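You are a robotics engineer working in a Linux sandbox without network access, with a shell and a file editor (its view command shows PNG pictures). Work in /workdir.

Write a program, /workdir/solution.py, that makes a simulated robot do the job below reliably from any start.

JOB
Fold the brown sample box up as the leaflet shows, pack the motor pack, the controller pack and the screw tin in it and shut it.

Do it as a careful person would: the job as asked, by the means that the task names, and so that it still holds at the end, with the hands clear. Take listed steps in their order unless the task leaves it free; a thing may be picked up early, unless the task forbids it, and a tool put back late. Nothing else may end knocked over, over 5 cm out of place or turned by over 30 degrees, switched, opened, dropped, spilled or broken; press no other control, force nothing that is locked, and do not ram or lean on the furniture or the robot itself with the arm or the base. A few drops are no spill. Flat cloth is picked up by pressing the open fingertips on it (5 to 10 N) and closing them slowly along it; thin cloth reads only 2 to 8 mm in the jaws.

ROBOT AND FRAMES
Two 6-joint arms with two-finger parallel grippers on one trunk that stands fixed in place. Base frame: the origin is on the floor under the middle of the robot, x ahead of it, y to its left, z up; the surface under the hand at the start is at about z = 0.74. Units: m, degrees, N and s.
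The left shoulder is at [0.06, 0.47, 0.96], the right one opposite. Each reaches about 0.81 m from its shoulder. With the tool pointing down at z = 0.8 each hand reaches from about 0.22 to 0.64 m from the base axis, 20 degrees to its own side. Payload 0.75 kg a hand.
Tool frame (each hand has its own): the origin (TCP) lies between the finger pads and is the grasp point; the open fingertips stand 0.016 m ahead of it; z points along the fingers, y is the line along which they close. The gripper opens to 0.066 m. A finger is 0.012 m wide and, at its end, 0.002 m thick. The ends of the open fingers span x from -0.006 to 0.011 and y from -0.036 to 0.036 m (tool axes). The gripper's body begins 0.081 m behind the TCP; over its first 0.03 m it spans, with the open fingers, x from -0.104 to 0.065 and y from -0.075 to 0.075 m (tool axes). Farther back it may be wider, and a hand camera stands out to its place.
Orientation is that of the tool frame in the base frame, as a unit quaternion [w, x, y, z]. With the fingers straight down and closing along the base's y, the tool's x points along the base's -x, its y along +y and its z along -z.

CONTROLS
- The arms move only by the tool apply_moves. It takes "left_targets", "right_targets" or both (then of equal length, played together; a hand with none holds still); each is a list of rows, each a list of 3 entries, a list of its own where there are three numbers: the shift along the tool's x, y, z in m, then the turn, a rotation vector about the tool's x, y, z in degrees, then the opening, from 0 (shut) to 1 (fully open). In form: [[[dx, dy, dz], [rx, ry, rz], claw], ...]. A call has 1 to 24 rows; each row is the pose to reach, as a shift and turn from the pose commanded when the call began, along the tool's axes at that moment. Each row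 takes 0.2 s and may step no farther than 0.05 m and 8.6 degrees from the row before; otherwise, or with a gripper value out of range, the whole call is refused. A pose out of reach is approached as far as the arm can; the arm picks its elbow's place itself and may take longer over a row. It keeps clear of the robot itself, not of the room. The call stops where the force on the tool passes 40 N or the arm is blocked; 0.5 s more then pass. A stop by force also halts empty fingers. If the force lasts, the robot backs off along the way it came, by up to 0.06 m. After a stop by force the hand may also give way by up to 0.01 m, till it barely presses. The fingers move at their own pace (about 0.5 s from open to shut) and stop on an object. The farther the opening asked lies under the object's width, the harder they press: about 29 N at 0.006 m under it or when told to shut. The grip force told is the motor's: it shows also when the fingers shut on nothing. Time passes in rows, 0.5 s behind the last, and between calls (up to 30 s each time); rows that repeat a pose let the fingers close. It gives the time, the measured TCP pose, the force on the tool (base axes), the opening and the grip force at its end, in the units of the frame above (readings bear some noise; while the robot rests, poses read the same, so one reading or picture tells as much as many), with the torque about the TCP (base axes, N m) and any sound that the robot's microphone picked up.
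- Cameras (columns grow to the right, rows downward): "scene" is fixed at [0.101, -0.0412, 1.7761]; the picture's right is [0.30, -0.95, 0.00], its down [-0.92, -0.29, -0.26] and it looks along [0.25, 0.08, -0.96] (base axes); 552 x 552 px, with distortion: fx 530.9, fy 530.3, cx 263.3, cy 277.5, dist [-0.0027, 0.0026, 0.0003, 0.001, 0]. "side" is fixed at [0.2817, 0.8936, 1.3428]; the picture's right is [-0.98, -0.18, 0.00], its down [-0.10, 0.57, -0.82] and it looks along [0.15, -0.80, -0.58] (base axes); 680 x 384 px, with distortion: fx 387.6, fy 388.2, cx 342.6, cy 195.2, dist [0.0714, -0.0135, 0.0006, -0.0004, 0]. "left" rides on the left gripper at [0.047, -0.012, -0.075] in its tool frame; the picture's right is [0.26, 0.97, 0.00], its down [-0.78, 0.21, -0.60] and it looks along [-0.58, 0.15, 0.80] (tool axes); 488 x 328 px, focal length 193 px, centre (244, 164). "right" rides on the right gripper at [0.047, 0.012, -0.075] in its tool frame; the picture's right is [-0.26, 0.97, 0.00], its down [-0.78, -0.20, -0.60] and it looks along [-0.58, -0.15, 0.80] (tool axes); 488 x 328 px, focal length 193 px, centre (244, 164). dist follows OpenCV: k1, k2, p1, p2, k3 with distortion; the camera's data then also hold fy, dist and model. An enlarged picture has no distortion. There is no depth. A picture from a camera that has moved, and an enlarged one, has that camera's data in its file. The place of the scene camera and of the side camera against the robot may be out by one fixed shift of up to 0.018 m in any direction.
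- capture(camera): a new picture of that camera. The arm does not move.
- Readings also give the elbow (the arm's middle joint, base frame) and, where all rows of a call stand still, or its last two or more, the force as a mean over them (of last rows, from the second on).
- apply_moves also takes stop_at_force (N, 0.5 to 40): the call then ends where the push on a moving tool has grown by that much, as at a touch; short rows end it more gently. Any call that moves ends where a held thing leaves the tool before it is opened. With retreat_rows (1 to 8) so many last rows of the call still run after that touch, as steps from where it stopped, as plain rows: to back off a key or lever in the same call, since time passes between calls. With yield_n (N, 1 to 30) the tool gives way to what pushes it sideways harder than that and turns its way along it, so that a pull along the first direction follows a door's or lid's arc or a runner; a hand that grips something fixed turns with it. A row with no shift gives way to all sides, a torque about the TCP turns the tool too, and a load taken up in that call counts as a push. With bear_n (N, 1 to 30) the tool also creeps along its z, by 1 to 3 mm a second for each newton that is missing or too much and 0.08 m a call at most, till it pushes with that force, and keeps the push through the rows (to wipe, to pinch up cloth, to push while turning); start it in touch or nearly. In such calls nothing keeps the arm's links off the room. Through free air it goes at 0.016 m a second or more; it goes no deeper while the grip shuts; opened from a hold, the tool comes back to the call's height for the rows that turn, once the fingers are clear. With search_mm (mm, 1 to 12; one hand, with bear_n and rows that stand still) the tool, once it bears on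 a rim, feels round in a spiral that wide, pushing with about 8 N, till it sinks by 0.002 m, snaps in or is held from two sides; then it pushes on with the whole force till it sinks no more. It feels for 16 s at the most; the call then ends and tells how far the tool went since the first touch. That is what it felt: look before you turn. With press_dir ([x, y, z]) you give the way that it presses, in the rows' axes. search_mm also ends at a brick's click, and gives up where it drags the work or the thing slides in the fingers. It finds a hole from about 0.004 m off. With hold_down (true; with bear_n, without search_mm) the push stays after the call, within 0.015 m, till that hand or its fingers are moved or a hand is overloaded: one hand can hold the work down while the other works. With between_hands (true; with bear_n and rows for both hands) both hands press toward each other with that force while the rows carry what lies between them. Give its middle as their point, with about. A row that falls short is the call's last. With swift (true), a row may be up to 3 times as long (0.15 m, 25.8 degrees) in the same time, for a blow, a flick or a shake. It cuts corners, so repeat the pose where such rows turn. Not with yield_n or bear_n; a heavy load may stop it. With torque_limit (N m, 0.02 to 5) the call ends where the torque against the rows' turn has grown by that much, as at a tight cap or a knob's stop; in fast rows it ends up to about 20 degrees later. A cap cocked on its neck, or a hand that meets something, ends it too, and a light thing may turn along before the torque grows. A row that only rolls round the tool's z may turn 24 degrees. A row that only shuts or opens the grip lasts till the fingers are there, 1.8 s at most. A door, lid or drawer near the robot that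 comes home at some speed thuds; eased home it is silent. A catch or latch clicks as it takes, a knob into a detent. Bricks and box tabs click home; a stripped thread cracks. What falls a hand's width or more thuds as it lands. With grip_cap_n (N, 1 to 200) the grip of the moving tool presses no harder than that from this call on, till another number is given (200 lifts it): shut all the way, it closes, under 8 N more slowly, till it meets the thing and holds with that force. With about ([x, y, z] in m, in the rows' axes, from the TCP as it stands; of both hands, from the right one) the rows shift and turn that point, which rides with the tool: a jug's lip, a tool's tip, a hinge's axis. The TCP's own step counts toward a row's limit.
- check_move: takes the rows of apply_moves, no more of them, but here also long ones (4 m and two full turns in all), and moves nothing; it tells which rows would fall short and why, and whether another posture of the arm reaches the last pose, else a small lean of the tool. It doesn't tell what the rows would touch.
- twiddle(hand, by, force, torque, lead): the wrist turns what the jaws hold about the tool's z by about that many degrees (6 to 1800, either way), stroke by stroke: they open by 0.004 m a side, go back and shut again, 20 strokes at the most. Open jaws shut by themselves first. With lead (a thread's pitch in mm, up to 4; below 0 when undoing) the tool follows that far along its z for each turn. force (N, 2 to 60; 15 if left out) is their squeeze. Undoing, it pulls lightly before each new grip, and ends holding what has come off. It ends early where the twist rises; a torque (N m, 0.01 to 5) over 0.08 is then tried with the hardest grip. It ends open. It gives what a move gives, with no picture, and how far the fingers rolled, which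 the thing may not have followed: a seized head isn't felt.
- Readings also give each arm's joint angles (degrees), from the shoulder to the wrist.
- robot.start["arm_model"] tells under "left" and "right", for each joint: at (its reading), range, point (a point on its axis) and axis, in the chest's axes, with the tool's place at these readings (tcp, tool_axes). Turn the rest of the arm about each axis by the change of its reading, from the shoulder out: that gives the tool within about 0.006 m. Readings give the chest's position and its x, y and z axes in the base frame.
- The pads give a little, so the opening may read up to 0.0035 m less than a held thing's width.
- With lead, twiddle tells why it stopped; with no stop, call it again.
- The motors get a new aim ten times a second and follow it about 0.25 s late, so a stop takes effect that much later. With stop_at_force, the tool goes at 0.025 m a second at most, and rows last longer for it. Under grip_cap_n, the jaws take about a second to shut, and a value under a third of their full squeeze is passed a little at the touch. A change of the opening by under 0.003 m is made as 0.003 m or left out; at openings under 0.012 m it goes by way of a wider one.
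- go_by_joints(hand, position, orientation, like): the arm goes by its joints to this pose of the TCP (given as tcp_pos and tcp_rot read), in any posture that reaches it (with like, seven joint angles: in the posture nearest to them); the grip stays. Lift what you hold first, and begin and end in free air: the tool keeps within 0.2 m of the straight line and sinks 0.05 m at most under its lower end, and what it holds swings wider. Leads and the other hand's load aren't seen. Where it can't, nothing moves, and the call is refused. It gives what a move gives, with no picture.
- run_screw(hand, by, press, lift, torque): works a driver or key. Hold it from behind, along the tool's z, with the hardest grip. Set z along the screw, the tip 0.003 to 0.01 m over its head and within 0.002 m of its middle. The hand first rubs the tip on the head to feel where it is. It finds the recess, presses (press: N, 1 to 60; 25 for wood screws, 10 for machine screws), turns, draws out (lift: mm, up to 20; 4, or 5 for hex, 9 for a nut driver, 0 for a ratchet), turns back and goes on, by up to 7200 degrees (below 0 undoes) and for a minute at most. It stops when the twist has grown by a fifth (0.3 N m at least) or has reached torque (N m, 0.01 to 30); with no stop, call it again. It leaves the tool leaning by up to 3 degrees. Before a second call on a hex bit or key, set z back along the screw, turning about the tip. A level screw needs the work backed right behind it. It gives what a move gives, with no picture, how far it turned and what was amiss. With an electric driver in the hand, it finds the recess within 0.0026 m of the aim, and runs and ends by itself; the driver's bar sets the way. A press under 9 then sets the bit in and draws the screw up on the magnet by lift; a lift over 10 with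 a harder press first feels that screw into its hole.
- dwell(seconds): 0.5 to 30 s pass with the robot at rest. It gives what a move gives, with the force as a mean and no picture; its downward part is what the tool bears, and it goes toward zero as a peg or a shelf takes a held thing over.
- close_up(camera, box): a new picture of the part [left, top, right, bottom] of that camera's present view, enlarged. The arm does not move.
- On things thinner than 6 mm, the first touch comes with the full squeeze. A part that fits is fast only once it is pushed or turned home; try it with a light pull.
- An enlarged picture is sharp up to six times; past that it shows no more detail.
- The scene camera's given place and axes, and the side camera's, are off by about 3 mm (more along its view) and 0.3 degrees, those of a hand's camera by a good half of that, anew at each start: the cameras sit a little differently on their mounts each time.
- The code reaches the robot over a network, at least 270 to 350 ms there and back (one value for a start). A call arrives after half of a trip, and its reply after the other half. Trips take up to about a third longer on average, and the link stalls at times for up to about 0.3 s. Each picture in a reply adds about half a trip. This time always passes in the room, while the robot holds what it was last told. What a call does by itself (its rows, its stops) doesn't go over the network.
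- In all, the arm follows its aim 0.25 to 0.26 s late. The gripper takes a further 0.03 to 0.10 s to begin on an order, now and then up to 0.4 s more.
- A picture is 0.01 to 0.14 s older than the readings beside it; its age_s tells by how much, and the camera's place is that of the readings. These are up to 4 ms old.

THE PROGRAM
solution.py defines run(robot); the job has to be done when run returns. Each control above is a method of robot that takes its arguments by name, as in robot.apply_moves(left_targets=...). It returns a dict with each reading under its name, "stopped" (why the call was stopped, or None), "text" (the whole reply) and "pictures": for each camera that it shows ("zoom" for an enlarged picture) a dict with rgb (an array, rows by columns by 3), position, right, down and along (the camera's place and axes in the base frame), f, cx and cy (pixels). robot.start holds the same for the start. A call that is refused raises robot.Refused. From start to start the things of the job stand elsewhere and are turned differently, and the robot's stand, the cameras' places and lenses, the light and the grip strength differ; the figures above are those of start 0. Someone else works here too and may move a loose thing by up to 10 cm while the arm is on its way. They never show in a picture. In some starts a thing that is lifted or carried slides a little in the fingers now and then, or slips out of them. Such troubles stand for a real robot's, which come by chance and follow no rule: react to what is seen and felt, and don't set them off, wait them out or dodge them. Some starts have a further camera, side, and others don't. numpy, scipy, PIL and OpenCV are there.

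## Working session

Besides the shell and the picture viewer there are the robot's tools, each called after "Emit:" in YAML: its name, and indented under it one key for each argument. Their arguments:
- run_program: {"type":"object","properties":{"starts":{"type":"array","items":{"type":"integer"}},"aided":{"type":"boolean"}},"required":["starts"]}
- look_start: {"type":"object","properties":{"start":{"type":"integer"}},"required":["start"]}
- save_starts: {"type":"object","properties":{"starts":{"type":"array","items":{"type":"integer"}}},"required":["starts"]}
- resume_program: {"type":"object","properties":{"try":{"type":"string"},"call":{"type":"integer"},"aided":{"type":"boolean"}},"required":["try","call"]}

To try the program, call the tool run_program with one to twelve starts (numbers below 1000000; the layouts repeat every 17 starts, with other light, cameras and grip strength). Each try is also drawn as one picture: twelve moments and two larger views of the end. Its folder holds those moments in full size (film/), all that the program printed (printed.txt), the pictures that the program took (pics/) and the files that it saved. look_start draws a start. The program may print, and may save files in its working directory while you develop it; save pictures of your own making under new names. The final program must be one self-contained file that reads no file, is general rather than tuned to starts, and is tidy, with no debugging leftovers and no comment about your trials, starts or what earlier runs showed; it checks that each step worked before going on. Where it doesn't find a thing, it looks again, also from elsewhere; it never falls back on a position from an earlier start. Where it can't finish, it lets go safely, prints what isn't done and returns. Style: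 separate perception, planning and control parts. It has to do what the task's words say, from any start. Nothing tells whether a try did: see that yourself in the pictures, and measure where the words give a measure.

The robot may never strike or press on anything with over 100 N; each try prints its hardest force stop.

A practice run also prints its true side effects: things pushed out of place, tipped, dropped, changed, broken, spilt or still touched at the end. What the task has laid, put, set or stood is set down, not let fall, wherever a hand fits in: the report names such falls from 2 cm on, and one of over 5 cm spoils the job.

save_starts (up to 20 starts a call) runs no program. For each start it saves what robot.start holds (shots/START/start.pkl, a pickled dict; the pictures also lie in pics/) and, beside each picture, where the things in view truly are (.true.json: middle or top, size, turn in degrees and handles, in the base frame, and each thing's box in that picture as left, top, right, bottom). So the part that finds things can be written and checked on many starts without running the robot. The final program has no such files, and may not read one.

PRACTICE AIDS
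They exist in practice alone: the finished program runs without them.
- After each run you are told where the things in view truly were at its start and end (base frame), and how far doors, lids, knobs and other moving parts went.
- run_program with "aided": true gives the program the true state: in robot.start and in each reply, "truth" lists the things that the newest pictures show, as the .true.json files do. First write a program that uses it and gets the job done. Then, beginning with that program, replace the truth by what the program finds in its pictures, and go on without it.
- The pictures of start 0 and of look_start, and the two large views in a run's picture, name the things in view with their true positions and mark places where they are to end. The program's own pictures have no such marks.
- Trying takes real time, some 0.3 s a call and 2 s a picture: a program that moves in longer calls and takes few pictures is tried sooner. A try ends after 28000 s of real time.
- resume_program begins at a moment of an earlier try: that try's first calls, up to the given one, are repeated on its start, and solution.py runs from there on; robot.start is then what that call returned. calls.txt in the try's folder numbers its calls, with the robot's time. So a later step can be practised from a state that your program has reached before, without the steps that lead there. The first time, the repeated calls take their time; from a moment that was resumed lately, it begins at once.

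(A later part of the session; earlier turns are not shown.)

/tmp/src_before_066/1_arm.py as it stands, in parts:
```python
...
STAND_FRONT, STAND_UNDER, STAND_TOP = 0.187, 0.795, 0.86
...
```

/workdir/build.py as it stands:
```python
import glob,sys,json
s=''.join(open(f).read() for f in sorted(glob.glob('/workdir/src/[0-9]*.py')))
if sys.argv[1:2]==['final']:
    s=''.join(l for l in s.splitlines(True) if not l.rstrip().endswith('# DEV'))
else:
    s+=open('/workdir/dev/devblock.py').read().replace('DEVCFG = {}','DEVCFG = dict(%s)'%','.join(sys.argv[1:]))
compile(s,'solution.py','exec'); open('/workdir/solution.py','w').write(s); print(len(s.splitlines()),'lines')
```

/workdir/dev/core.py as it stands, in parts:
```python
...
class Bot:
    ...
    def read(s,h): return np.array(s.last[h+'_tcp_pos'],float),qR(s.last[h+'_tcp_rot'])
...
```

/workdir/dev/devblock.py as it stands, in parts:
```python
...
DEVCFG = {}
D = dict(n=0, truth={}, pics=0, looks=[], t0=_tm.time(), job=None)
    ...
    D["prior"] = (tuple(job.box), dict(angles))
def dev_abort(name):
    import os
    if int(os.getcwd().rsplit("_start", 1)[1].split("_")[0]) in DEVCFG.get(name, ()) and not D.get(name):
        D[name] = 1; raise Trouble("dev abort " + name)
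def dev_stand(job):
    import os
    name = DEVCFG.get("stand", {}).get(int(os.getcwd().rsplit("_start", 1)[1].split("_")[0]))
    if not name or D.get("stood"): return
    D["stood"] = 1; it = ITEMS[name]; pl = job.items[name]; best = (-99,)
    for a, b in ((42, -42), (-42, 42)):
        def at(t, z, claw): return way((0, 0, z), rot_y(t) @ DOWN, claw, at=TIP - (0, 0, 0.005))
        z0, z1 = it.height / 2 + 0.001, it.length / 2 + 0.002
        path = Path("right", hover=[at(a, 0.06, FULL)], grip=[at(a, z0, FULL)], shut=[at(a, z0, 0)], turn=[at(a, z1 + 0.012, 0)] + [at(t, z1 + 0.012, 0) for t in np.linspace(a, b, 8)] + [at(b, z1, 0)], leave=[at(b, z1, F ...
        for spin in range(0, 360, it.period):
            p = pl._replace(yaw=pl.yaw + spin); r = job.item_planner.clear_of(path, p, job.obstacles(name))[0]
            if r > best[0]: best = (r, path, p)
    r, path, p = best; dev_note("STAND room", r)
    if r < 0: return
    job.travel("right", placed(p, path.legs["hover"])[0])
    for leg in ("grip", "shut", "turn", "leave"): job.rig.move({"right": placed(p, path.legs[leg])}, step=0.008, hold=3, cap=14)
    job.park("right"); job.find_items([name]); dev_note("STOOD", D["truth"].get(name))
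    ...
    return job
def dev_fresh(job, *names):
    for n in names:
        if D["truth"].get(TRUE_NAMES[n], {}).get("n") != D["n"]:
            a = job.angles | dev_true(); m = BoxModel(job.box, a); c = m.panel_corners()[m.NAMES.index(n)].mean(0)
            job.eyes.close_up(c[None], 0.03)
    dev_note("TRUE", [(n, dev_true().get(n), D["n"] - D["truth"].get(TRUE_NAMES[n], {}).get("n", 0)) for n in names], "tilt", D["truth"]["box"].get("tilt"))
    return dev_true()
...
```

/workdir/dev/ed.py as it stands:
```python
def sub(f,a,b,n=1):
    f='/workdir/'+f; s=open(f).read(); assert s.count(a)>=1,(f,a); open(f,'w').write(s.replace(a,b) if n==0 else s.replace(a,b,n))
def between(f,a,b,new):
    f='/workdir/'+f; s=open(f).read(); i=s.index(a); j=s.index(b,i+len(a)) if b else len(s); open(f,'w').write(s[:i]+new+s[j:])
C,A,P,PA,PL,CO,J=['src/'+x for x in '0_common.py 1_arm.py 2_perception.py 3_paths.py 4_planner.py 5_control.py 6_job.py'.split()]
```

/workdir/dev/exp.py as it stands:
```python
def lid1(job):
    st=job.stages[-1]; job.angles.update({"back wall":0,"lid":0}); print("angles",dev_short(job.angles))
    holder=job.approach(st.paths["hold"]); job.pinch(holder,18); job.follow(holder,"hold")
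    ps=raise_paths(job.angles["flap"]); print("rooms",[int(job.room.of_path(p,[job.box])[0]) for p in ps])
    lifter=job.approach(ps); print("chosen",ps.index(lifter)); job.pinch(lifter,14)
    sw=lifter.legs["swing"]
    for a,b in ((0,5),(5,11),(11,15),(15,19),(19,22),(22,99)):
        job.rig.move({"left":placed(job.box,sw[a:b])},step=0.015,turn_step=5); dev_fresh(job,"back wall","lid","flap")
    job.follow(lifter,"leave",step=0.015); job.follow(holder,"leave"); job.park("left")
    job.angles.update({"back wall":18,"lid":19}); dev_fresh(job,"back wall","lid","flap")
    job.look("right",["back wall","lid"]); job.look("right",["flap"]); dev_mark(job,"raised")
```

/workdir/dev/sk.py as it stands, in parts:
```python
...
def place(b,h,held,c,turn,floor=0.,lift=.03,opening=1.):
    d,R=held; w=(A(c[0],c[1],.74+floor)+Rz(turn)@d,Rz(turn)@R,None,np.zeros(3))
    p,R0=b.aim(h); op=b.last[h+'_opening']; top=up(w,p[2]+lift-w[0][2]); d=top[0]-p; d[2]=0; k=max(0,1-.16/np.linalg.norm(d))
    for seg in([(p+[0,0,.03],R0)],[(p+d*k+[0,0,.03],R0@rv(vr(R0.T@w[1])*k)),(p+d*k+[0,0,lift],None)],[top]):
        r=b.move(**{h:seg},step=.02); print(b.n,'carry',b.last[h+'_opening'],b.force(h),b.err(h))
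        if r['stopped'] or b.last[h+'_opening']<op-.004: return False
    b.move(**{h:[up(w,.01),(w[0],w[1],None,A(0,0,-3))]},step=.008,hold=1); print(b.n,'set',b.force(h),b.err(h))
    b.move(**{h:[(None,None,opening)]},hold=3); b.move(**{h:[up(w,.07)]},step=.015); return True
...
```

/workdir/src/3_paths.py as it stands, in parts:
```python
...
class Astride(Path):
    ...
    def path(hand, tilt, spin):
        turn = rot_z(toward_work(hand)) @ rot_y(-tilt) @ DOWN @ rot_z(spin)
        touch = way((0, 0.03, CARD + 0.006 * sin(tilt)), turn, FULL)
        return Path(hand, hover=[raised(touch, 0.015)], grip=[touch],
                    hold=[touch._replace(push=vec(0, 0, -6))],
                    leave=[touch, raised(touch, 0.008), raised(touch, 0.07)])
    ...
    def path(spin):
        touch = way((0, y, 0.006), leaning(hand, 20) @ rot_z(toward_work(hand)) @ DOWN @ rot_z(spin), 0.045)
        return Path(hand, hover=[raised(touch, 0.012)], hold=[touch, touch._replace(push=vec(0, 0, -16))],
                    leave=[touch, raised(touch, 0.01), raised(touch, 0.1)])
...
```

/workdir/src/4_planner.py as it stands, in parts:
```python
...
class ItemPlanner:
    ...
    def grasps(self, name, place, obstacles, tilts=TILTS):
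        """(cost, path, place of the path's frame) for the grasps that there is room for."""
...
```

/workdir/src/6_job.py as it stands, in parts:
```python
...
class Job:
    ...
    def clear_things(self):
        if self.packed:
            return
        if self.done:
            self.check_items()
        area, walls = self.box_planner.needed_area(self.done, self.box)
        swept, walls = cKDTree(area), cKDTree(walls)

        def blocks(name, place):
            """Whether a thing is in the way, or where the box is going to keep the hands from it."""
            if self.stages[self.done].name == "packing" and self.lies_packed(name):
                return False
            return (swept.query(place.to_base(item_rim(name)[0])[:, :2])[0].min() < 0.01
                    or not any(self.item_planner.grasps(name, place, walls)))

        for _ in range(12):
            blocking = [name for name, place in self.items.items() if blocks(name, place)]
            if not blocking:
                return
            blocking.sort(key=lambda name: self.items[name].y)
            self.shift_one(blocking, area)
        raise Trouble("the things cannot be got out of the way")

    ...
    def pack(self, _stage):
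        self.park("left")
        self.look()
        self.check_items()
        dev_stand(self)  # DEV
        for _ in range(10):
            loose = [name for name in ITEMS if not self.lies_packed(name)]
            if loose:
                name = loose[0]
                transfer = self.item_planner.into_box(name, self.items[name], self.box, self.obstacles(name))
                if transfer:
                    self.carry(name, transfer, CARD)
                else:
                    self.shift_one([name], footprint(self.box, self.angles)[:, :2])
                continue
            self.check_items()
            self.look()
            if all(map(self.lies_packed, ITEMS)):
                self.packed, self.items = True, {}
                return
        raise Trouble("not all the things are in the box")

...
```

```bash
cd /workdir; cat > /tmp/e.py <<'E'
import sys; sys.path.insert(0,'dev')
from ed import *
sub(J,'''            """Whether a thing is in the way, or where the box is going to keep the hands from it."""''','''            """Whether a thing is in the way, or where the box and the stand would keep the hands from it."""''')
sub(J,'''                    or not any(self.item_planner.grasps(name, place, walls)))''','''                    or place.x < STAND_FRONT + 0.08 or not any(self.item_planner.grasps(name, place, walls)))''')
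sub(J,'''        dev_stand(self)  # DEV
''','')
sub(J,'''        area, walls = self.box_planner''','''        dev_stand(self)  # DEV
        area, walls = self.box_planner''')
f='/workdir/dev/devblock.py'; s=open(f).read()
s=s.replace('''def dev_abort(name):
    import os
''','''def dev_abort(name):
    import os
    if name not in DEVCFG: return
''').replace('''def dev_stand(job):
    import os
''','''def dev_stand(job):
    import os
    if "stand" not in DEVCFG: return
''').replace('best = (-99,)','best = (-999, 0, 0)').replace('''def dev_fresh(job, *names):
''','''def dev_fresh(job, *names):
    if not D["truth"]: return
''')
open(f,'w').write(s)
E
python3 /tmp/e.py; python3 build.py
```

```text
2852 lines
```

Emit:
run_program:
  starts: [17,18,19,20,21,22,23,24,25,27,28,31]
  aided: true

```text
start 17: the program ran to its end; ended at 994 s after 478 calls; force stops 0; side effects: none; picture: runs/066_start17/film.png
truly, at the start (base frame, m): brown sample box middle [0.382, 0.159, 0.741], turned 25.0 degrees; motor pack middle [0.466, -0.169, 0.751], turned -46.0 degrees; brown sample box inside top [0.381, 0.16, 0.743], turned 25.0 degrees; controller pack middle [0.306, -0.26, 0.75], turned -6.0 degrees; screw tin middle [0.634, -0.077, 0.75], turned 50.0 degrees; brown sample box left side middle [0.276, 0.11, 0.741], turned to 0.0 degrees (shut 90.0, open 0.0); brown sample box left back ear middle [0.234, 0.201, 0.741], turned to 0.0 degrees (shut 90.0, open 0.0); brown sample box back wall middle [0.339, 0.25, 0.741], turned to -0.0 degrees (shut 90.0, open 0.0); brown sample box front wall middle [0.424, 0.067, 0.741], turned to -0.0 degrees (shut 90.0, open 0.0); brown sample box left front ear middle [0.32, 0.017, 0.741], turned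 to -0.0 degrees (shut 90.0, open 0.0); brown sample box wall top middle [0.436, 0.041, 0.741], turned to -0.0 degrees (shut 90.0, open 0.0); brown sample box inner wall middle [0.448, 0.017, 0.741], turned to -0.0 degrees (shut 90.0, open 0.0); brown sample box right side middle [0.487, 0.208, 0.741], turned to 0.0 degrees (shut 90.0, open 0.0); brown sample box right back ear middle [0.445, 0.299, 0.741], turned to 0.0 degrees (shut 90.0, open 0.0); brown sample box left lid wing middle [0.202, 0.296, 0.741], turned to 0.0 degrees (shut 90.0, open 0.0); brown sample box lid middle [0.299, 0.338, 0.741], turned to -0.0 degrees (shut 90.0, open 0.0)
truly, at the end (base frame, m): brown sample box middle [0.394, -0.071, 0.741], turned 2.0 degrees; motor pack middle [0.358, -0.046, 0.754], turned -88.0 degrees; brown sample box inside top [0.394, -0.069, 0.743], turned 2.0 degrees; controller pack middle [0.435, -0.061, 0.753], turned -88.0 degrees; screw tin middle [0.363, -0.102, 0.753], turned 51.0 degrees; brown sample box left front ear middle [0.335, -0.146, 0.766], turned to 89.6 degrees (shut 90.0, open 0.0); brown sample box wall top middle [0.397, -0.145, 0.79], turned to 92.5 degrees (shut 90.0, open 0.0)
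truly, parts that move: brown sample box left side turns from 90 (shut) to 0 (open) degrees: 0 at the start, 0 to 138.2 on the way, 90.4 at the end; brown sample box left back ear turns from 90 (shut) to 0 (open) degrees: 0 at the start, -7.3 to 172 on the way, 90.8 at the end; brown sample box back wall turns from 90 (shut) to 0 (open) degrees: -0 at the start, -0.6 to 90.6 on the way, 87.5 at the end; brown sample box front wall turns from 90 (shut) to 0 (open) degrees: -0 at the start, -0.1 to 90.5 on the way, 89.4 at the end; brown sample box left front ear turns from 90 (shut) to 0 (open) degrees: -0 at the start, -7.3 to 145.5 on the way, 89.6 at the end; brown sample box wall top turns from 90 (shut) to 0 (open) degrees: -0 at the start, -0 to 96.9 on the way, 92.5 at the end; brown sample box inner wall turns from 90 (shut) to 0 (open) degrees: -0 at the start, -0 to 108.8 on the way, 86.7 at the end; brown sample box right side turns from 90 (shut) to 0 (open) degrees: 0 at the start, 0 to 137.4 on the way, 91.4 at the end
The box is folded, packed and shut.
END 11 FW=89 WT=92 IW=87 BW=88 lid=92 flap=87 FS=91 FFE=90 FBE=91 fw_=96 NS=90 NFE=90 NBE=91 nw_=95 clock 994 real 1889 cpu 23

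start 18: the program ran to its end; ended at 993 s after 453 calls; force stops 0; side effects: none; picture: runs/066_start18/film.png
truly, at the start (base frame, m): brown sample box middle [0.325, 0.171, 0.741], turned 3.0 degrees; motor pack middle [0.288, -0.169, 0.751], turned 172.0 degrees; brown sample box inside top [0.325, 0.173, 0.743], turned 3.0 degrees; controller pack middle [0.613, -0.116, 0.75], turned 64.0 degrees; screw tin middle [0.54, 0.054, 0.75], turned -127.0 degrees; brown sample box inner wall middle [0.334, 0.015, 0.741], turned to -0.0 degrees (shut 90.0, open 0.0); brown sample box back wall middle [0.32, 0.272, 0.741], turned to -0.0 degrees (shut 90.0, open 0.0); brown sample box wall top middle [0.332, 0.042, 0.741], turned to -0.0 degrees (shut 90.0, open 0.0); brown sample box right back ear middle [0.436, 0.278, 0.741], turned to 0.0 degrees (shut 90.0, open 0.0); brown sample box right side middle [0.441, 0.177, 0.741], turned to 0.0 degrees (shut 90.0, open 0.0); brown sample box front wall middle [0.331, 0.07, 0.741], turned to -0.0 degrees (shut 90.0, open 0.0); brown sample box lid middle [0.314, 0.368, 0.741], turned to 0.0 degrees (shut 90.0, open 0.0); brown sample box left back ear middle [0.204, 0.265, 0.741], turned to 0.0 degrees (shut 90.0, open 0.0); brown sample box left side middle [0.209, 0.165, 0.741], turned to 0.0 degrees (shut 90.0, open 0.0); brown sample box right lid wing middle [0.42, 0.377, 0.741], turned to 0.0 degrees (shut 90.0, open 0.0); brown sample box left front ear middle [0.215, 0.062, 0.741], turned to -0.0 degrees (shut 90.0, open 0.0)
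truly, at the end (base frame, m): brown sample box middle [0.388, -0.064, 0.741], turned 0.0 degrees; motor pack middle [0.351, -0.039, 0.754], turned 180.0 degrees; brown sample box inside top [0.388, -0.062, 0.743], turned 0.0 degrees; controller pack middle [0.43, -0.054, 0.753], turned 90.0 degrees; screw tin middle [0.358, -0.092, 0.753], turned -157.0 degrees
truly, parts that move: brown sample box inner wall turns from 90 (shut) to 0 (open) degrees: -0 at the start, -0 to 109.4 on the way, 87.5 at the end; brown sample box back wall turns from 90 (shut) to 0 (open) degrees: -0 at the start, -0.3 to 90.6 on the way, 87.5 at the end; brown sample box wall top turns from 90 (shut) to 0 (open) degrees: -0 at the start, -0 to 97.4 on the way, 91.6 at the end; brown sample box right back ear turns from 90 (shut) to 0 (open) degrees: 0 at the start, -6 to 172 on the way, 91.8 at the end; brown sample box right side turns from 90 (shut) to 0 (open) degrees: 0 at the start, 0 to 137.6 on the way, 91.4 at the end; brown sample box front wall turns from 90 (shut) to 0 (open) degrees: -0 at the start, -0 to 90.5 on the way, 89.4 at the end; brown sample box lid turns from 90 (shut) to 0 (open) degrees: 0 at the start, -0.1 to 92.1 on the way, 91.9 at the end; brown sample box left back ear turns from 90 (shut) to 0 (open) degrees: 0 at the start, -7.4 to 172 on the way, 91 at the end
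The box is folded, packed and shut.
END 11 FW=89 WT=92 IW=88 BW=88 lid=92 flap=88 FS=91 FFE=90 FBE=92 fw_=96 NS=90 NFE=90 NBE=91 nw_=96 clock 992 real 1834 cpu 25

start 19: the program ran to its end; ended at 850 s after 379 calls; force stops 0; side effects: none; picture: runs/066_start19/film.png
truly, at the start (base frame, m): brown sample box middle [0.424, 0.049, 0.741], turned -10.0 degrees; motor pack middle [0.551, -0.141, 0.751], turned -167.0 degrees; brown sample box inside top [0.424, 0.05, 0.743], turned -10.0 degrees; controller pack middle [0.385, -0.208, 0.75], turned -7.0 degrees; screw tin middle [0.229, -0.073, 0.75], turned -1.0 degrees; brown sample box left side middle [0.31, 0.068, 0.741], turned to 0.0 degrees (shut 90.0, open 0.0); brown sample box left back ear middle [0.327, 0.168, 0.741], turned to 0.0 degrees (shut 90.0, open 0.0); brown sample box inner wall middle [0.398, -0.106, 0.741], turned to 0.0 degrees (shut 90.0, open 0.0); brown sample box back wall middle [0.441, 0.149, 0.741], turned to -0.0 degrees (shut 90.0, open 0.0); brown sample box left front ear middle [0.293, -0.033, 0.741], turned to -0.0 degrees (shut 90.0, open 0.0); brown sample box wall top middle [0.402, -0.079, 0.741], turned to -0.0 degrees (shut 90.0, open 0.0); brown sample box front wall middle [0.407, -0.051, 0.741], turned to -0.0 degrees (shut 90.0, open 0.0); brown sample box left lid wing middle [0.354, 0.264, 0.741], turned to 0.0 degrees (shut 90.0, open 0.0); brown sample box lid middle [0.457, 0.243, 0.741], turned to 0.0 degrees (shut 90.0, open 0.0); brown sample box right side middle [0.539, 0.029, 0.741], turned to 0.0 degrees (shut 90.0, open 0.0); brown sample box right back ear middle [0.555, 0.129, 0.741], turned to 0.0 degrees (shut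 90.0, open 0.0)
truly, at the end (base frame, m): brown sample box middle [0.408, -0.084, 0.742], turned 8.0 degrees; motor pack middle [0.552, -0.141, 0.751], turned -168.0 degrees; brown sample box inside top [0.408, -0.082, 0.743], turned 8.0 degrees; controller pack middle [0.532, -0.318, 0.75], turned -8.0 degrees; screw tin middle [0.302, -0.303, 0.75], turned -1.0 degrees; brown sample box inner wall middle [0.427, -0.215, 0.781], turned to 46.2 degrees (shut 90.0, open 0.0); brown sample box left front ear middle [0.351, -0.174, 0.771], turned to 74.5 degrees (shut 90.0, open 0.0); brown sample box wall top middle [0.427, -0.209, 0.755], turned to 23.7 degrees (shut 90.0, open 0.0)
truly, parts that move: brown sample box left side turns from 90 (shut) to 0 (open) degrees: 0 at the start, 0 to 142.2 on the way, 77.8 at the end; brown sample box left back ear turns from 90 (shut) to 0 (open) degrees: 0 at the start, -16.3 to 146.2 on the way, 62.3 at the end; brown sample box inner wall turns from 90 (shut) to 0 (open) degrees: 0 at the start, 0 to 135 on the way, 46.2 at the end; brown sample box back wall turns from 90 (shut) to 0 (open) degrees: -0 at the start, -1.1 to 0.6 on the way, -0 at the end; brown sample box left front ear turns from 90 (shut) to 0 (open) degrees: -0 at the start, -16.4 to 143.7 on the way, 74.5 at the end; brown sample box wall top turns from 90 (shut) to 0 (open) degrees: -0 at the start, -0 to 76.2 on the way, 23.7 at the end; brown sample box front wall turns from 90 (shut) to 0 (open) degrees: -0 at the start, -0.1 to 90.6 on the way, 13.5 at the end; brown sample box left lid wing turns from 90 (shut) to 0 (open) degrees: 0 at the start, 0 to 1.4 on the way, 1.4 at the end
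front wall, attempt 1: the tabs have not clicked into their slots
front wall, attempt 2: the finger is caught on the front wall
front wall, attempt 3: the finger is caught on the front wall
front wall, attempt 4: the finger is caught on the front wall
Stopped: 4 attempts have failed. Not done: front wall, ears tucked, near wing, far wing, flap, packing, lid.
END 4 FW=14 WT=24 IW=46 FS=64 FFE=49 FBE=74 NS=78 NFE=74 NBE=62 nw_=1 clock 850 real 1580 cpu 20

start 20: the program ran to its end; ended at 969 s after 450 calls; force stops 0; side effects: none; picture: runs/066_start20/film.png
truly, at the start (base frame, m): brown sample box middle [0.449, 0.189, 0.741], turned 6.0 degrees; motor pack middle [0.276, -0.166, 0.751], turned -103.0 degrees; brown sample box inside top [0.449, 0.191, 0.743], turned 6.0 degrees; controller pack middle [0.523, -0.097, 0.75], turned 30.0 degrees; screw tin middle [0.368, -0.153, 0.75], turned -34.0 degrees; brown sample box left side middle [0.333, 0.177, 0.741], turned to 0.0 degrees (shut 90.0, open 0.0); brown sample box left front ear middle [0.344, 0.075, 0.741], turned to -0.0 degrees (shut 90.0, open 0.0); brown sample box left back ear middle [0.323, 0.277, 0.741], turned to 0.0 degrees (shut 90.0, open 0.0); brown sample box inner wall middle [0.465, 0.034, 0.741], turned to -0.0 degrees (shut 90.0, open 0.0); brown sample box front wall middle [0.46, 0.089, 0.741], turned to -0.0 degrees (shut 90.0, open 0.0); brown sample box wall top middle [0.462, 0.061, 0.741], turned to -0.0 degrees (shut 90.0, open 0.0); brown sample box back wall middle [0.438, 0.29, 0.741], turned to -0.0 degrees (shut 90.0, open 0.0); brown sample box left lid wing middle [0.323, 0.377, 0.741], turned to 0.0 degrees (shut 90.0, open 0.0);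 brown sample box right side middle [0.564, 0.201, 0.741], turned to 0.0 degrees (shut 90.0, open 0.0); brown sample box lid middle [0.428, 0.385, 0.741], turned to 0.0 degrees (shut 90.0, open 0.0); brown sample box right front ear middle [0.575, 0.1, 0.741], turned to -0.0 degrees (shut 90.0, open 0.0)
truly, at the end (base frame, m): brown sample box middle [0.38, -0.034, 0.741], turned 1.0 degrees; motor pack middle [0.344, -0.008, 0.754], turned -89.0 degrees; brown sample box inside top [0.38, -0.033, 0.743], turned 1.0 degrees; controller pack middle [0.419, -0.021, 0.753], turned 92.0 degrees; screw tin middle [0.351, -0.067, 0.753], turned -33.0 degrees
truly, parts that move: brown sample box left side turns from 90 (shut) to 0 (open) degrees: 0 at the start, 0 to 139.9 on the way, 90.1 at the end; brown sample box left front ear turns from 90 (shut) to 0 (open) degrees: -0 at the start, -10.8 to 146.5 on the way, 89.6 at the end; brown sample box left back ear turns from 90 (shut) to 0 (open) degrees: 0 at the start, -10.7 to 172 on the way, 91.1 at the end; brown sample box inner wall turns from 90 (shut) to 0 (open) degrees: -0 at the start, -0 to 109.3 on the way, 87.4 at the end; brown sample box front wall turns from 90 (shut) to 0 (open) degrees: -0 at the start, -0.1 to 90.5 on the way, 89.4 at the end; brown sample box wall top turns from 90 (shut) to 0 (open) degrees: -0 at the start, -0 to 96.5 on the way, 91.8 at the end; brown sample box back wall turns from 90 (shut) to 0 (open) degrees: -0 at the start, -1.1 to 90.6 on the way, 87.7 at the end; brown sample box left lid wing turns from 90 (shut) to 0 (open) degrees: 0 at the start, 0 to 172 on the way, 96.2 at the end
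The box is folded, packed and shut.
END 11 FW=89 WT=92 IW=87 BW=88 lid=95 flap=85 FS=90 FFE=90 FBE=89 fw_=95 NS=90 NFE=90 NBE=91 nw_=96 clock 968 real 1790 cpu 22

start 21: the program ran to its end; ended at 1341 s after 588 calls; force stops 0; side effects: none; picture: runs/066_start21/film.png
truly, at the start (base frame, m): brown sample box middle [0.37, 0.271, 0.741], turned 29.0 degrees; motor pack middle [0.489, -0.022, 0.751], turned -13.0 degrees; brown sample box inside top [0.369, 0.273, 0.743], turned 29.0 degrees; controller pack middle [0.274, -0.028, 0.75], turned -138.0 degrees; screw tin middle [0.519, 0.089, 0.75], turned -34.0 degrees; brown sample box back wall middle [0.321, 0.36, 0.741], turned to -0.0 degrees (shut 90.0, open 0.0); brown sample box front wall middle [0.419, 0.182, 0.741], turned to -0.0 degrees (shut 90.0, open 0.0); brown sample box left side middle [0.268, 0.215, 0.741], turned to 0.0 degrees (shut 90.0, open 0.0); brown sample box right side middle [0.472, 0.327, 0.741], turned to 0.0 degrees (shut 90.0, open 0.0); brown sample box wall top middle [0.432, 0.158, 0.741], turned to -0.0 degrees (shut 90.0, open 0.0); brown sample box left back ear middle [0.22, 0.304, 0.741], turned to 0.0 degrees (shut 90.0, open 0.0); brown sample box right back ear middle [0.423, 0.415, 0.741], turned to 0.0 degrees (shut 90.0, open 0.0); brown sample box left front ear middle [0.318, 0.126, 0.741], turned to -0.0 degrees (shut 90.0, open 0.0); brown sample box right front ear middle [0.521, 0.237, 0.741], turned to -0.0 degrees (shut 90.0, open 0.0); brown sample box inner wall middle [0.445, 0.134, 0.741], turned to -0.0 degrees (shut 90.0, open 0.0); brown sample box lid middle [0.275, 0.444, 0.741], turned to -0.0 degrees (shut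 90.0, open 0.0)
truly, at the end (base frame, m): brown sample box middle [0.386, -0.058, 0.741], turned -2.0 degrees; motor pack middle [0.347, -0.033, 0.754], turned -2.0 degrees; brown sample box inside top [0.386, -0.056, 0.743], turned -2.0 degrees; controller pack middle [0.431, -0.048, 0.753], turned -90.0 degrees; screw tin middle [0.357, -0.089, 0.753], turned -108.0 degrees
truly, parts that move: brown sample box back wall turns from 90 (shut) to 0 (open) degrees: -0 at the start, -1 to 90.6 on the way, 87.5 at the end; brown sample box front wall turns from 90 (shut) to 0 (open) degrees: -0 at the start, -0.1 to 90.5 on the way, 89.4 at the end; brown sample box left side turns from 90 (shut) to 0 (open) degrees: 0 at the start, 0 to 138.4 on the way, 89.6 at the end; brown sample box right side turns from 90 (shut) to 0 (open) degrees: 0 at the start, 0 to 135.5 on the way, 89.8 at the end; brown sample box wall top turns from 90 (shut) to 0 (open) degrees: -0 at the start, -0 to 97.4 on the way, 92.3 at the end; brown sample box left back ear turns from 90 (shut) to 0 (open) degrees: 0 at the start, -7.6 to 172 on the way, 91.1 at the end; brown sample box right back ear turns from 90 (shut) to 0 (open) degrees: 0 at the start, -2.1 to 172 on the way, 91.1 at the end; brown sample box left front ear turns from 90 (shut) to 0 (open) degrees: -0 at the start, -7.7 to 146.5 on the way, 89.6 at the end
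far side, attempt 1: the things cannot be got out of the way
The box is folded, packed and shut.
END 11 FW=89 WT=92 IW=87 BW=88 lid=92 flap=88 FS=90 FFE=90 FBE=91 fw_=96 NS=90 NFE=90 NBE=91 nw_=95 clock 1341 real 2352 cpu 32

start 22: the program ran to its end; ended at 1036 s after 478 calls; force stops 0; side effects: none; picture: runs/066_start22/film.png
truly, at the start (base frame, m): brown sample box middle [0.353, 0.166, 0.741], turned -17.0 degrees; motor pack middle [0.37, -0.113, 0.751], turned 161.0 degrees; brown sample box inside top [0.354, 0.168, 0.743], turned -17.0 degrees; controller pack middle [0.258, -0.218, 0.75], turned -52.0 degrees; screw tin middle [0.476, -0.113, 0.75], turned -93.0 degrees; brown sample box inner wall middle [0.308, 0.016, 0.741], turned to -0.0 degrees (shut 90.0, open 0.0); brown sample box wall top middle [0.316, 0.043, 0.741], turned to -0.0 degrees (shut 90.0, open 0.0); brown sample box right front ear middle [0.435, 0.035, 0.741], turned to -0.0 degrees (shut 90.0, open 0.0); brown sample box front wall middle [0.324, 0.069, 0.741], turned to -0.0 degrees (shut 90.0, open 0.0); brown sample box left front ear middle [0.213, 0.101, 0.741], turned to -0.0 degrees (shut 90.0, open 0.0); brown sample box left side middle [0.242, 0.2, 0.741], turned to 0.0 degrees (shut 90.0, open 0.0); brown sample box left back ear middle [0.271, 0.296, 0.741], turned to 0.0 degrees (shut 90.0, open 0.0); brown sample box back wall middle [0.382, 0.263, 0.741], turned to -0.0 degrees (shut 90.0, open 0.0); brown sample box right side middle [0.465, 0.133, 0.741], turned to 0.0 degrees (shut 90.0, open 0.0); brown sample box right back ear middle [0.493, 0.23, 0.741], turned to 0.0 degrees (shut 90.0, open 0.0); brown sample box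 left lid wing middle [0.309, 0.389, 0.741], turned to 0.0 degrees (shut 90.0, open 0.0)
truly, at the end (base frame, m): brown sample box middle [0.362, -0.037, 0.741], turned 5.0 degrees; motor pack middle [0.321, -0.012, 0.754], turned -175.0 degrees; brown sample box inside top [0.362, -0.036, 0.743], turned 5.0 degrees; controller pack middle [0.402, -0.02, 0.753], turned -84.0 degrees; screw tin middle [0.338, -0.067, 0.753], turned -88.0 degrees
truly, parts that move: brown sample box inner wall turns from 90 (shut) to 0 (open) degrees: -0 at the start, -0 to 109.9 on the way, 88.4 at the end; brown sample box wall top turns from 90 (shut) to 0 (open) degrees: -0 at the start, -0 to 97 on the way, 90.8 at the end; brown sample box right front ear turns from 90 (shut) to 0 (open) degrees: -0 at the start, -2.7 to 146.8 on the way, 89.6 at the end; brown sample box front wall turns from 90 (shut) to 0 (open) degrees: -0 at the start, -0 to 90.5 on the way, 89.4 at the end; brown sample box left front ear turns from 90 (shut) to 0 (open) degrees: -0 at the start, -10.5 to 145.5 on the way, 89.6 at the end; brown sample box left side turns from 90 (shut) to 0 (open) degrees: 0 at the start, 0 to 139.6 on the way, 89.5 at the end; brown sample box left back ear turns from 90 (shut) to 0 (open) degrees: 0 at the start, -10.5 to 172 on the way, 90.9 at the end; brown sample box back wall turns from 90 (shut) to 0 (open) degrees: -0 at the start, -1.2 to 90.6 on the way, 87.5 at the end
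The box is folded, packed and shut.
END 11 FW=89 WT=91 IW=88 BW=88 lid=91 flap=88 FS=91 FFE=90 FBE=92 fw_=96 NS=90 NFE=90 NBE=91 nw_=96 clock 1036 real 1899 cpu 22

start 23: the program ran to its end; ended at 1002 s after 474 calls; force stops 0; side effects: none; picture: runs/066_start23/film.png
truly, at the start (base frame, m): brown sample box middle [0.338, 0.165, 0.741], turned -9.0 degrees; motor pack middle [0.486, -0.167, 0.751], turned -137.0 degrees; brown sample box inside top [0.338, 0.167, 0.743], turned -9.0 degrees; controller pack middle [0.268, -0.088, 0.75], turned -41.0 degrees; screw tin middle [0.357, -0.111, 0.75], turned -11.0 degrees; brown sample box left front ear middle [0.208, 0.082, 0.741], turned to -0.0 degrees (shut 90.0, open 0.0); brown sample box front wall middle [0.323, 0.065, 0.741], turned to -0.0 degrees (shut 90.0, open 0.0); brown sample box left side middle [0.223, 0.183, 0.741], turned to 0.0 degrees (shut 90.0, open 0.0); brown sample box wall top middle [0.318, 0.038, 0.741], turned to -0.0 degrees (shut 90.0, open 0.0); brown sample box inner wall middle [0.314, 0.01, 0.741], turned to 0.0 degrees (shut 90.0, open 0.0); brown sample box left back ear middle [0.239, 0.282, 0.741], turned to 0.0 degrees (shut 90.0, open 0.0); brown sample box back wall middle [0.354, 0.265, 0.741], turned to -0.0 degrees (shut 90.0, open 0.0); brown sample box right front ear middle [0.437, 0.046, 0.741], turned to -0.0 degrees (shut 90.0, open 0.0); brown sample box right side middle [0.453, 0.147, 0.741], turned to 0.0 degrees (shut 90.0, open 0.0); brown sample box right back ear middle [0.468, 0.247, 0.741], turned to 0.0 degrees (shut 90.0, open 0.0); brown sample box lid middle [0.368, 0.36, 0.741], turned to 0.0 degrees (shut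 90.0, open 0.0)
truly, at the end (base frame, m): brown sample box middle [0.395, -0.058, 0.741], turned -1.0 degrees; motor pack middle [0.355, -0.031, 0.754], turned 178.0 degrees; brown sample box inside top [0.395, -0.056, 0.743], turned -1.0 degrees; controller pack middle [0.439, -0.047, 0.753], turned -91.0 degrees; screw tin middle [0.366, -0.085, 0.753], turned -12.0 degrees
truly, parts that move: brown sample box left front ear turns from 90 (shut) to 0 (open) degrees: -0 at the start, -10.2 to 144.3 on the way, 89.6 at the end; brown sample box front wall turns from 90 (shut) to 0 (open) degrees: -0 at the start, -0.1 to 90.5 on the way, 89.4 at the end; brown sample box left side turns from 90 (shut) to 0 (open) degrees: 0 at the start, 0 to 139.3 on the way, 89.6 at the end; brown sample box wall top turns from 90 (shut) to 0 (open) degrees: -0 at the start, -0 to 97.3 on the way, 92.3 at the end; brown sample box inner wall turns from 90 (shut) to 0 (open) degrees: 0 at the start, 0 to 109.4 on the way, 86.9 at the end; brown sample box left back ear turns from 90 (shut) to 0 (open) degrees: 0 at the start, -10.2 to 172 on the way, 89.5 at the end; brown sample box back wall turns from 90 (shut) to 0 (open) degrees: -0 at the start, -0.3 to 90.6 on the way, 87.7 at the end; brown sample box right front ear turns from 90 (shut) to 0 (open) degrees: -0 at the start, -1.2 to 144.7 on the way, 89.6 at the end
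The box is folded, packed and shut.
END 11 FW=89 WT=92 IW=87 BW=88 lid=94 flap=86 FS=90 FFE=90 FBE=91 fw_=96 NS=90 NFE=90 NBE=90 nw_=94 clock 1002 real 1858 cpu 23

start 24: the program ran to its end; ended at 1017 s after 459 calls; force stops 0; side effects: none; picture: runs/066_start24/film.png
truly, at the start (base frame, m): brown sample box middle [0.392, 0.152, 0.741], turned -21.0 degrees; motor pack middle [0.365, -0.085, 0.751], turned -7.0 degrees; brown sample box inside top [0.393, 0.153, 0.743], turned -21.0 degrees; controller pack middle [0.314, -0.202, 0.75], turned -84.0 degrees; screw tin middle [0.468, -0.184, 0.75], turned 43.0 degrees; brown sample box back wall middle [0.428, 0.246, 0.741], turned to -0.0 degrees (shut 90.0, open 0.0); brown sample box left side middle [0.284, 0.193, 0.741], turned to 0.0 degrees (shut 90.0, open 0.0); brown sample box left back ear middle [0.32, 0.287, 0.741], turned to 0.0 degrees (shut 90.0, open 0.0); brown sample box front wall middle [0.356, 0.057, 0.741], turned to -0.0 degrees (shut 90.0, open 0.0); brown sample box left front ear middle [0.247, 0.098, 0.741], turned to -0.0 degrees (shut 90.0, open 0.0); brown sample box right side middle [0.501, 0.11, 0.741], turned to 0.0 degrees (shut 90.0, open 0.0); brown sample box wall top middle [0.346, 0.031, 0.741], turned to -0.0 degrees (shut 90.0, open 0.0); brown sample box right back ear middle [0.536, 0.205, 0.741], turned to 0.0 degrees (shut 90.0, open 0.0); brown sample box lid middle [0.463, 0.336, 0.741], turned to 0.0 degrees (shut 90.0, open 0.0); brown sample box inner wall middle [0.336, 0.006, 0.741], turned to -0.0 degrees (shut 90.0, open 0.0); brown sample box left lid wing middle [0.365, 0.377, 0.741], turned to 0.0 degrees (shut 90.0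, open 0.0)
truly, at the end (base frame, m): brown sample box middle [0.386, -0.063, 0.741], turned -2.0 degrees; motor pack middle [0.352, -0.035, 0.754], turned -2.0 degrees; brown sample box inside top [0.386, -0.061, 0.743], turned -2.0 degrees; controller pack middle [0.421, -0.049, 0.753], turned -91.0 degrees; screw tin middle [0.351, -0.093, 0.753], turned 41.0 degrees
truly, parts that move: brown sample box back wall turns from 90 (shut) to 0 (open) degrees: -0 at the start, -1.1 to 90.6 on the way, 87.6 at the end; brown sample box left side turns from 90 (shut) to 0 (open) degrees: 0 at the start, 0 to 141.9 on the way, 90 at the end; brown sample box left back ear turns from 90 (shut) to 0 (open) degrees: 0 at the start, -15.7 to 172 on the way, 89.4 at the end; brown sample box front wall turns from 90 (shut) to 0 (open) degrees: -0 at the start, -0 to 90.6 on the way, 89.6 at the end; brown sample box left front ear turns from 90 (shut) to 0 (open) degrees: -0 at the start, -15.7 to 144 on the way, 89.6 at the end; brown sample box right side turns from 90 (shut) to 0 (open) degrees: 0 at the start, 0 to 140.3 on the way, 91.4 at the end; brown sample box wall top turns from 90 (shut) to 0 (open) degrees: -0 at the start, -0 to 79.5 on the way, 75.9 at the end; brown sample box right back ear turns from 90 (shut) to 0 (open) degrees: 0 at the start, -7.7 to 172 on the way, 89.5 at the end
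The box is folded, packed and shut.
END 11 FW=90 WT=76 IW=103 BW=88 lid=95 flap=85 FS=91 FFE=90 FBE=90 fw_=95 NS=90 NFE=90 NBE=89 nw_=94 clock 1017 real 1871 cpu 23

start 25: the program ran to its end; ended at 1422 s after 655 calls; force stops 0; side effects: none; picture: runs/066_start25/film.png
truly, at the start (base frame, m): brown sample box middle [0.352, 0.165, 0.741], turned 9.0 degrees; motor pack middle [0.347, -0.057, 0.751], turned -176.0 degrees; brown sample box inside top [0.352, 0.167, 0.743], turned 9.0 degrees; controller pack middle [0.206, -0.045, 0.75], turned -88.0 degrees; screw tin middle [0.555, -0.002, 0.75], turned -38.0 degrees; brown sample box inner wall middle [0.378, 0.011, 0.741], turned to -0.0 degrees (shut 90.0, open 0.0); brown sample box back wall middle [0.336, 0.265, 0.741], turned to -0.0 degrees (shut 90.0, open 0.0); brown sample box wall top middle [0.373, 0.038, 0.741], turned to -0.0 degrees (shut 90.0, open 0.0); brown sample box right side middle [0.467, 0.184, 0.741], turned to 0.0 degrees (shut 90.0, open 0.0); brown sample box right back ear middle [0.45, 0.283, 0.741], turned to 0.0 degrees (shut 90.0, open 0.0); brown sample box left front ear middle [0.254, 0.045, 0.741], turned to -0.0 degrees (shut 90.0, open 0.0); brown sample box front wall middle [0.369, 0.065, 0.741], turned to -0.0 degrees (shut 90.0, open 0.0); brown sample box left side middle [0.238, 0.146, 0.741], turned to 0.0 degrees (shut 90.0, open 0.0); brown sample box left back ear middle [0.222, 0.246, 0.741], turned to 0.0 degrees (shut 90.0, open 0.0); brown sample box lid middle [0.32, 0.36, 0.741], turned to 0.0 degrees (shut 90.0, open 0.0); brown sample box right front ear middle [0.483, 0.083, 0.741], turned to -0.0 degrees (shut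 90.0, open 0.0)
truly, at the end (base frame, m): brown sample box middle [0.338, 0.165, 0.741], turned 10.0 degrees; motor pack middle [0.595, -0.273, 0.751], turned -176.0 degrees; brown sample box inside top [0.338, 0.166, 0.743], turned 10.0 degrees; controller pack middle [0.261, -0.271, 0.75], turned -65.0 degrees; screw tin middle [0.555, -0.002, 0.75], turned -38.0 degrees; brown sample box lid flap middle [0.289, 0.449, 0.741], turned to 0.0 degrees (shut 90.0, open 0.0); brown sample box lid middle [0.304, 0.359, 0.741], turned to -0.0 degrees (shut 90.0, open 0.0); brown sample box left lid wing middle [0.2, 0.344, 0.742], turned to 0.0 degrees (shut 90.0, open 0.0); brown sample box right lid wing middle [0.408, 0.38, 0.742], turned to 0.0 degrees (shut 90.0, open 0.0); brown sample box right back ear middle [0.417, 0.28, 0.765], turned to -0.1 degrees (shut 90.0, open 0.0)
truly, parts that move: brown sample box inner wall turns from 90 (shut) to 0 (open) degrees: -0 at the start, -0 to -0 on the way, -0 at the end; brown sample box back wall turns from 90 (shut) to 0 (open) degrees: -0 at the start, -0 to 0.1 on the way, 0 at the end; brown sample box wall top turns from 90 (shut) to 0 (open) degrees: -0 at the start, -0 to -0 on the way, -0 at the end; brown sample box right side turns from 90 (shut) to 0 (open) degrees: 0 at the start, 0 to 142 on the way, 76.2 at the end; brown sample box right back ear turns from 90 (shut) to 0 (open) degrees: 0 at the start, -15.5 to 0 on the way, -0.1 at the end; brown sample box left front ear turns from 90 (shut) to 0 (open) degrees: -0 at the start, -0 to -0 on the way, 0 at the end; brown sample box front wall turns from 90 (shut) to 0 (open) degrees: -0 at the start, -0 to 0.1 on the way, 0.1 at the end; brown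 sample box left side turns from 90 (shut) to 0 (open) degrees: 0 at the start, 0 to 0 on the way, 0 at the end
far side, attempt 1: the things cannot be got out of the way
near side, attempt 1: the things cannot be got out of the way
near side, attempt 2: the things cannot be got out of the way
near side, attempt 3: the things cannot be got out of the way
near side, attempt 4: the things cannot be got out of the way
Stopped: 4 attempts have failed. Not done: near side, back ears, front ears, front wall, ears tucked, near wing, far wing, flap, packing, lid.
END 1 FS=76 clock 1422 real 1881 cpu 57

start 27: the program ran to its end; ended at 1031 s after 475 calls; force stops 0; side effects: none; picture: runs/066_start27/film.png
truly, at the start (base frame, m): brown sample box middle [0.49, 0.165, 0.741], turned 12.0 degrees; motor pack middle [0.483, -0.186, 0.751], turned 162.0 degrees; brown sample box inside top [0.49, 0.167, 0.743], turned 12.0 degrees; controller pack middle [0.409, -0.09, 0.75], turned -135.0 degrees; screw tin middle [0.613, -0.121, 0.75], turned 119.0 degrees; brown sample box left side middle [0.376, 0.141, 0.741], turned to 0.0 degrees (shut 90.0, open 0.0); brown sample box left front ear middle [0.398, 0.041, 0.741], turned to -0.0 degrees (shut 90.0, open 0.0); brown sample box left back ear middle [0.355, 0.239, 0.741], turned to 0.0 degrees (shut 90.0, open 0.0); brown sample box front wall middle [0.512, 0.066, 0.741], turned to -0.0 degrees (shut 90.0, open 0.0); brown sample box back wall middle [0.468, 0.264, 0.741], turned to -0.0 degrees (shut 90.0, open 0.0); brown sample box wall top middle [0.518, 0.039, 0.741], turned to -0.0 degrees (shut 90.0, open 0.0); brown sample box left lid wing middle [0.344, 0.339, 0.741],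 turned to 0.0 degrees (shut 90.0, open 0.0); brown sample box inner wall middle [0.523, 0.012, 0.741], turned to -0.0 degrees (shut 90.0, open 0.0); brown sample box lid middle [0.448, 0.358, 0.741], turned to 0.0 degrees (shut 90.0, open 0.0); brown sample box right side middle [0.603, 0.19, 0.741], turned to 0.0 degrees (shut 90.0, open 0.0); brown sample box right front ear middle [0.625, 0.09, 0.741], turned to -0.0 degrees (shut 90.0, open 0.0)
truly, at the end (base frame, m): brown sample box middle [0.387, -0.03, 0.741], turned -5.0 degrees; motor pack middle [0.355, -0.001, 0.754], turned 174.0 degrees; brown sample box inside top [0.387, -0.028, 0.743], turned -5.0 degrees; controller pack middle [0.425, -0.018, 0.753], turned -94.0 degrees; screw tin middle [0.349, -0.056, 0.753], turned 159.0 degrees
truly, parts that move: brown sample box left side turns from 90 (shut) to 0 (open) degrees: 0 at the start, 0 to 138.7 on the way, 90.5 at the end; brown sample box left front ear turns from 90 (shut) to 0 (open) degrees: -0 at the start, -8.4 to 145.4 on the way, 89.6 at the end; brown sample box left back ear turns from 90 (shut) to 0 (open) degrees: 0 at the start, -8.3 to 172 on the way, 89.8 at the end; brown sample box front wall turns from 90 (shut) to 0 (open) degrees: -0 at the start, -0 to 90.5 on the way, 89.4 at the end; brown sample box back wall turns from 90 (shut) to 0 (open) degrees: -0 at the start, -1.6 to 90.6 on the way, 87.4 at the end; brown sample box wall top turns from 90 (shut) to 0 (open) degrees: -0 at the start, -0 to 97.6 on the way, 91 at the end; brown sample box left lid wing turns from 90 (shut) to 0 (open) degrees: 0 at the start, 0 to 171.7 on the way, 93.8 at the end; brown sample box inner wall turns from 90 (shut) to 0 (open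) degrees: -0 at the start, -0 to 108.8 on the way, 88.1 at the end
The box is folded, packed and shut.
END 11 FW=89 WT=91 IW=88 BW=87 lid=92 flap=88 FS=90 FFE=90 FBE=89 fw_=95 NS=90 NFE=90 NBE=90 nw_=94 clock 1030 real 1880 cpu 23

start 28: the program ran to its end; ended at 1083 s after 499 calls; force stops 0; side effects: none; picture: runs/066_start28/film.png
truly, at the start (base frame, m): brown sample box middle [0.338, 0.142, 0.741], turned -15.0 degrees; motor pack middle [0.405, -0.126, 0.751], turned 13.0 degrees; brown sample box inside top [0.338, 0.143, 0.743], turned -15.0 degrees; controller pack middle [0.542, 0.067, 0.75], turned -169.0 degrees; screw tin middle [0.23, -0.119, 0.75], turned -78.0 degrees; brown sample box back wall middle [0.365, 0.239, 0.741], turned to -0.0 degrees (shut 90.0, open 0.0); brown sample box right back ear middle [0.476, 0.208, 0.741], turned to 0.0 degrees (shut 90.0, open 0.0); brown sample box right side middle [0.45, 0.111, 0.741], turned to 0.0 degrees (shut 90.0, open 0.0); brown sample box lid middle [0.39, 0.332, 0.741], turned to 0.0 degrees (shut 90.0, open 0.0); brown sample box right lid wing middle [0.493, 0.307, 0.741], turned to 0.0 degrees (shut 90.0, open 0.0); brown sample box left back ear middle [0.253, 0.269, 0.741], turned to 0.0 degrees (shut 90.0, open 0.0); brown sample box left side middle [0.226, 0.172, 0.741], turned to 0.0 degrees (shut 90.0, open 0.0); brown sample box front wall middle [0.311, 0.044, 0.741], turned to -0.0 degrees (shut 90.0, open 0.0); brown sample box inner wall middle [0.297, -0.01, 0.741], turned to -0.0 degrees (shut 90.0, open 0.0); brown sample box left lid wing middle [0.289, 0.363, 0.741], turned to 0.0 degrees (shut 90.0, open 0.0); brown sample box right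 front ear middle [0.423, 0.012, 0.741], turned to -0.0 degrees (shut 90.0, open 0.0)
truly, at the end (base frame, m): brown sample box middle [0.373, -0.066, 0.741], turned 4.0 degrees; motor pack middle [0.333, -0.043, 0.754], turned 4.0 degrees; controller pack middle [0.415, -0.052, 0.753], turned 94.0 degrees; screw tin middle [0.347, -0.099, 0.753], turned -75.0 degrees; brown sample box left front ear middle [0.316, -0.143, 0.766], turned to 89.6 degrees (shut 90.0, open 0.0); brown sample box wall top middle [0.378, -0.139, 0.79], turned to 91.5 degrees (shut 90.0, open 0.0)
truly, parts that move: brown sample box back wall turns from 90 (shut) to 0 (open) degrees: -0 at the start, -1.1 to 90.6 on the way, 87.6 at the end; brown sample box right back ear turns from 90 (shut) to 0 (open) degrees: 0 at the start, -17.5 to 172 on the way, 91.2 at the end; brown sample box right side turns from 90 (shut) to 0 (open) degrees: 0 at the start, 0 to 142.8 on the way, 91.4 at the end; brown sample box lid turns from 90 (shut) to 0 (open) degrees: 0 at the start, 0 to 93.8 on the way, 93.7 at the end; brown sample box right lid wing turns from 90 (shut) to 0 (open) degrees: 0 at the start, 0 to 171.1 on the way, 92.8 at the end; brown sample box left back ear turns from 90 (shut) to 0 (open) degrees: 0 at the start, -17 to 172 on the way, 90.5 at the end; brown sample box left side turns from 90 (shut) to 0 (open) degrees: 0 at the start, 0 to 142.7 on the way, 89.7 at the end; brown sample box front wall turns from 90 (shut) to 0 (open) degrees: -0 at the start, -0 to 90.5 on the way, 89.4 at the end
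The box is folded, packed and shut.
END 11 FW=89 WT=92 IW=88 BW=88 lid=94 flap=86 FS=91 FFE=90 FBE=91 fw_=93 NS=90 NFE=90 NBE=90 nw_=95 clock 1082 real 2026 cpu 25

start 31: the program ran to its end; ended at 1041 s after 492 calls; force stops 1, the hardest at 40 N; side effects: none; picture: runs/066_start31/film.png
truly, at the start (base frame, m): brown sample box middle [0.365, 0.207, 0.741], turned -7.0 degrees; motor pack middle [0.312, -0.144, 0.751], turned -65.0 degrees; brown sample box inside top [0.365, 0.209, 0.743], turned -7.0 degrees; controller pack middle [0.229, -0.003, 0.75], turned 15.0 degrees; screw tin middle [0.4, -0.082, 0.75], turned -4.0 degrees; brown sample box back wall middle [0.378, 0.308, 0.741], turned to -0.0 degrees (shut 90.0, open 0.0); brown sample box lid middle [0.39, 0.403, 0.741], turned to 0.0 degrees (shut 90.0, open 0.0); brown sample box left back ear middle [0.263, 0.322, 0.741], turned to 0.0 degrees (shut 90.0, open 0.0); brown sample box right back ear middle [0.493, 0.293, 0.741], turned to 0.0 degrees (shut 90.0, open 0.0); brown sample box inner wall middle [0.345, 0.052, 0.741], turned to -0.0 degrees (shut 90.0, open 0.0); brown sample box left side middle [0.25, 0.222, 0.741], turned to 0.0 degrees (shut 90.0, open 0.0); brown sample box left lid wing middle [0.285, 0.419, 0.741], turned to 0.0 degrees (shut 90.0, open 0.0); brown sample box right side middle [0.48, 0.193, 0.741], turned to 0.0 degrees (shut 90.0, open 0.0); brown sample box right lid wing middle [0.495, 0.393, 0.741], turned to 0.0 degrees (shut 90.0, open 0.0); brown sample box wall top middle [0.349, 0.079, 0.741], turned to -0.0 degrees (shut 90.0, open 0.0); leaflet middle [0.622, 0.197, 0.873], turned -102.0 degrees
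truly, at the end (base frame, m): brown sample box middle [0.347, 0.019, 0.741], turned -3.0 degrees; motor pack middle [0.309, 0.039, 0.754], turned -93.0 degrees; brown sample box inside top [0.348, 0.02, 0.743], turned -3.0 degrees; controller pack middle [0.392, 0.029, 0.753], turned -93.0 degrees; screw tin middle [0.317, -0.014, 0.753], turned -9.0 degrees
truly, parts that move: brown sample box back wall turns from 90 (shut) to 0 (open) degrees: -0 at the start, -0.3 to 90.6 on the way, 87.5 at the end; brown sample box lid turns from 90 (shut) to 0 (open) degrees: 0 at the start, -0.1 to 91.9 on the way, 91.9 at the end; brown sample box left back ear turns from 90 (shut) to 0 (open) degrees: 0 at the start, -10.2 to 172 on the way, 90.6 at the end; brown sample box right back ear turns from 90 (shut) to 0 (open) degrees: 0 at the start, -1.6 to 172 on the way, 90.7 at the end; brown sample box inner wall turns from 90 (shut) to 0 (open) degrees: -0 at the start, -0 to 108.5 on the way, 89.2 at the end; brown sample box left side turns from 90 (shut) to 0 (open) degrees: 0 at the start, 0 to 139.6 on the way, 89.5 at the end; brown sample box left lid wing turns from 90 (shut) to 0 (open) degrees: 0 at the start, 0 to 172 on the way, 95.3 at the end; brown sample box right side turns from 90 (shut) to 0 (open) degrees: 0 at the start, 0 to 135.3 on the way, 89.6 at the end
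near wing, attempt 1: a move was stopped in row 4 (left hand): the force on the tool passed its limit at 40 N (the readings are from after the stop); 
The box is folded, packed and shut.
END 11 FW=89 WT=90 IW=89 BW=88 lid=92 flap=88 FS=90 FFE=90 FBE=91 fw_=94 NS=90 NFE=90 NBE=91 nw_=95 clock 1041 real 1933 cpu 23
```

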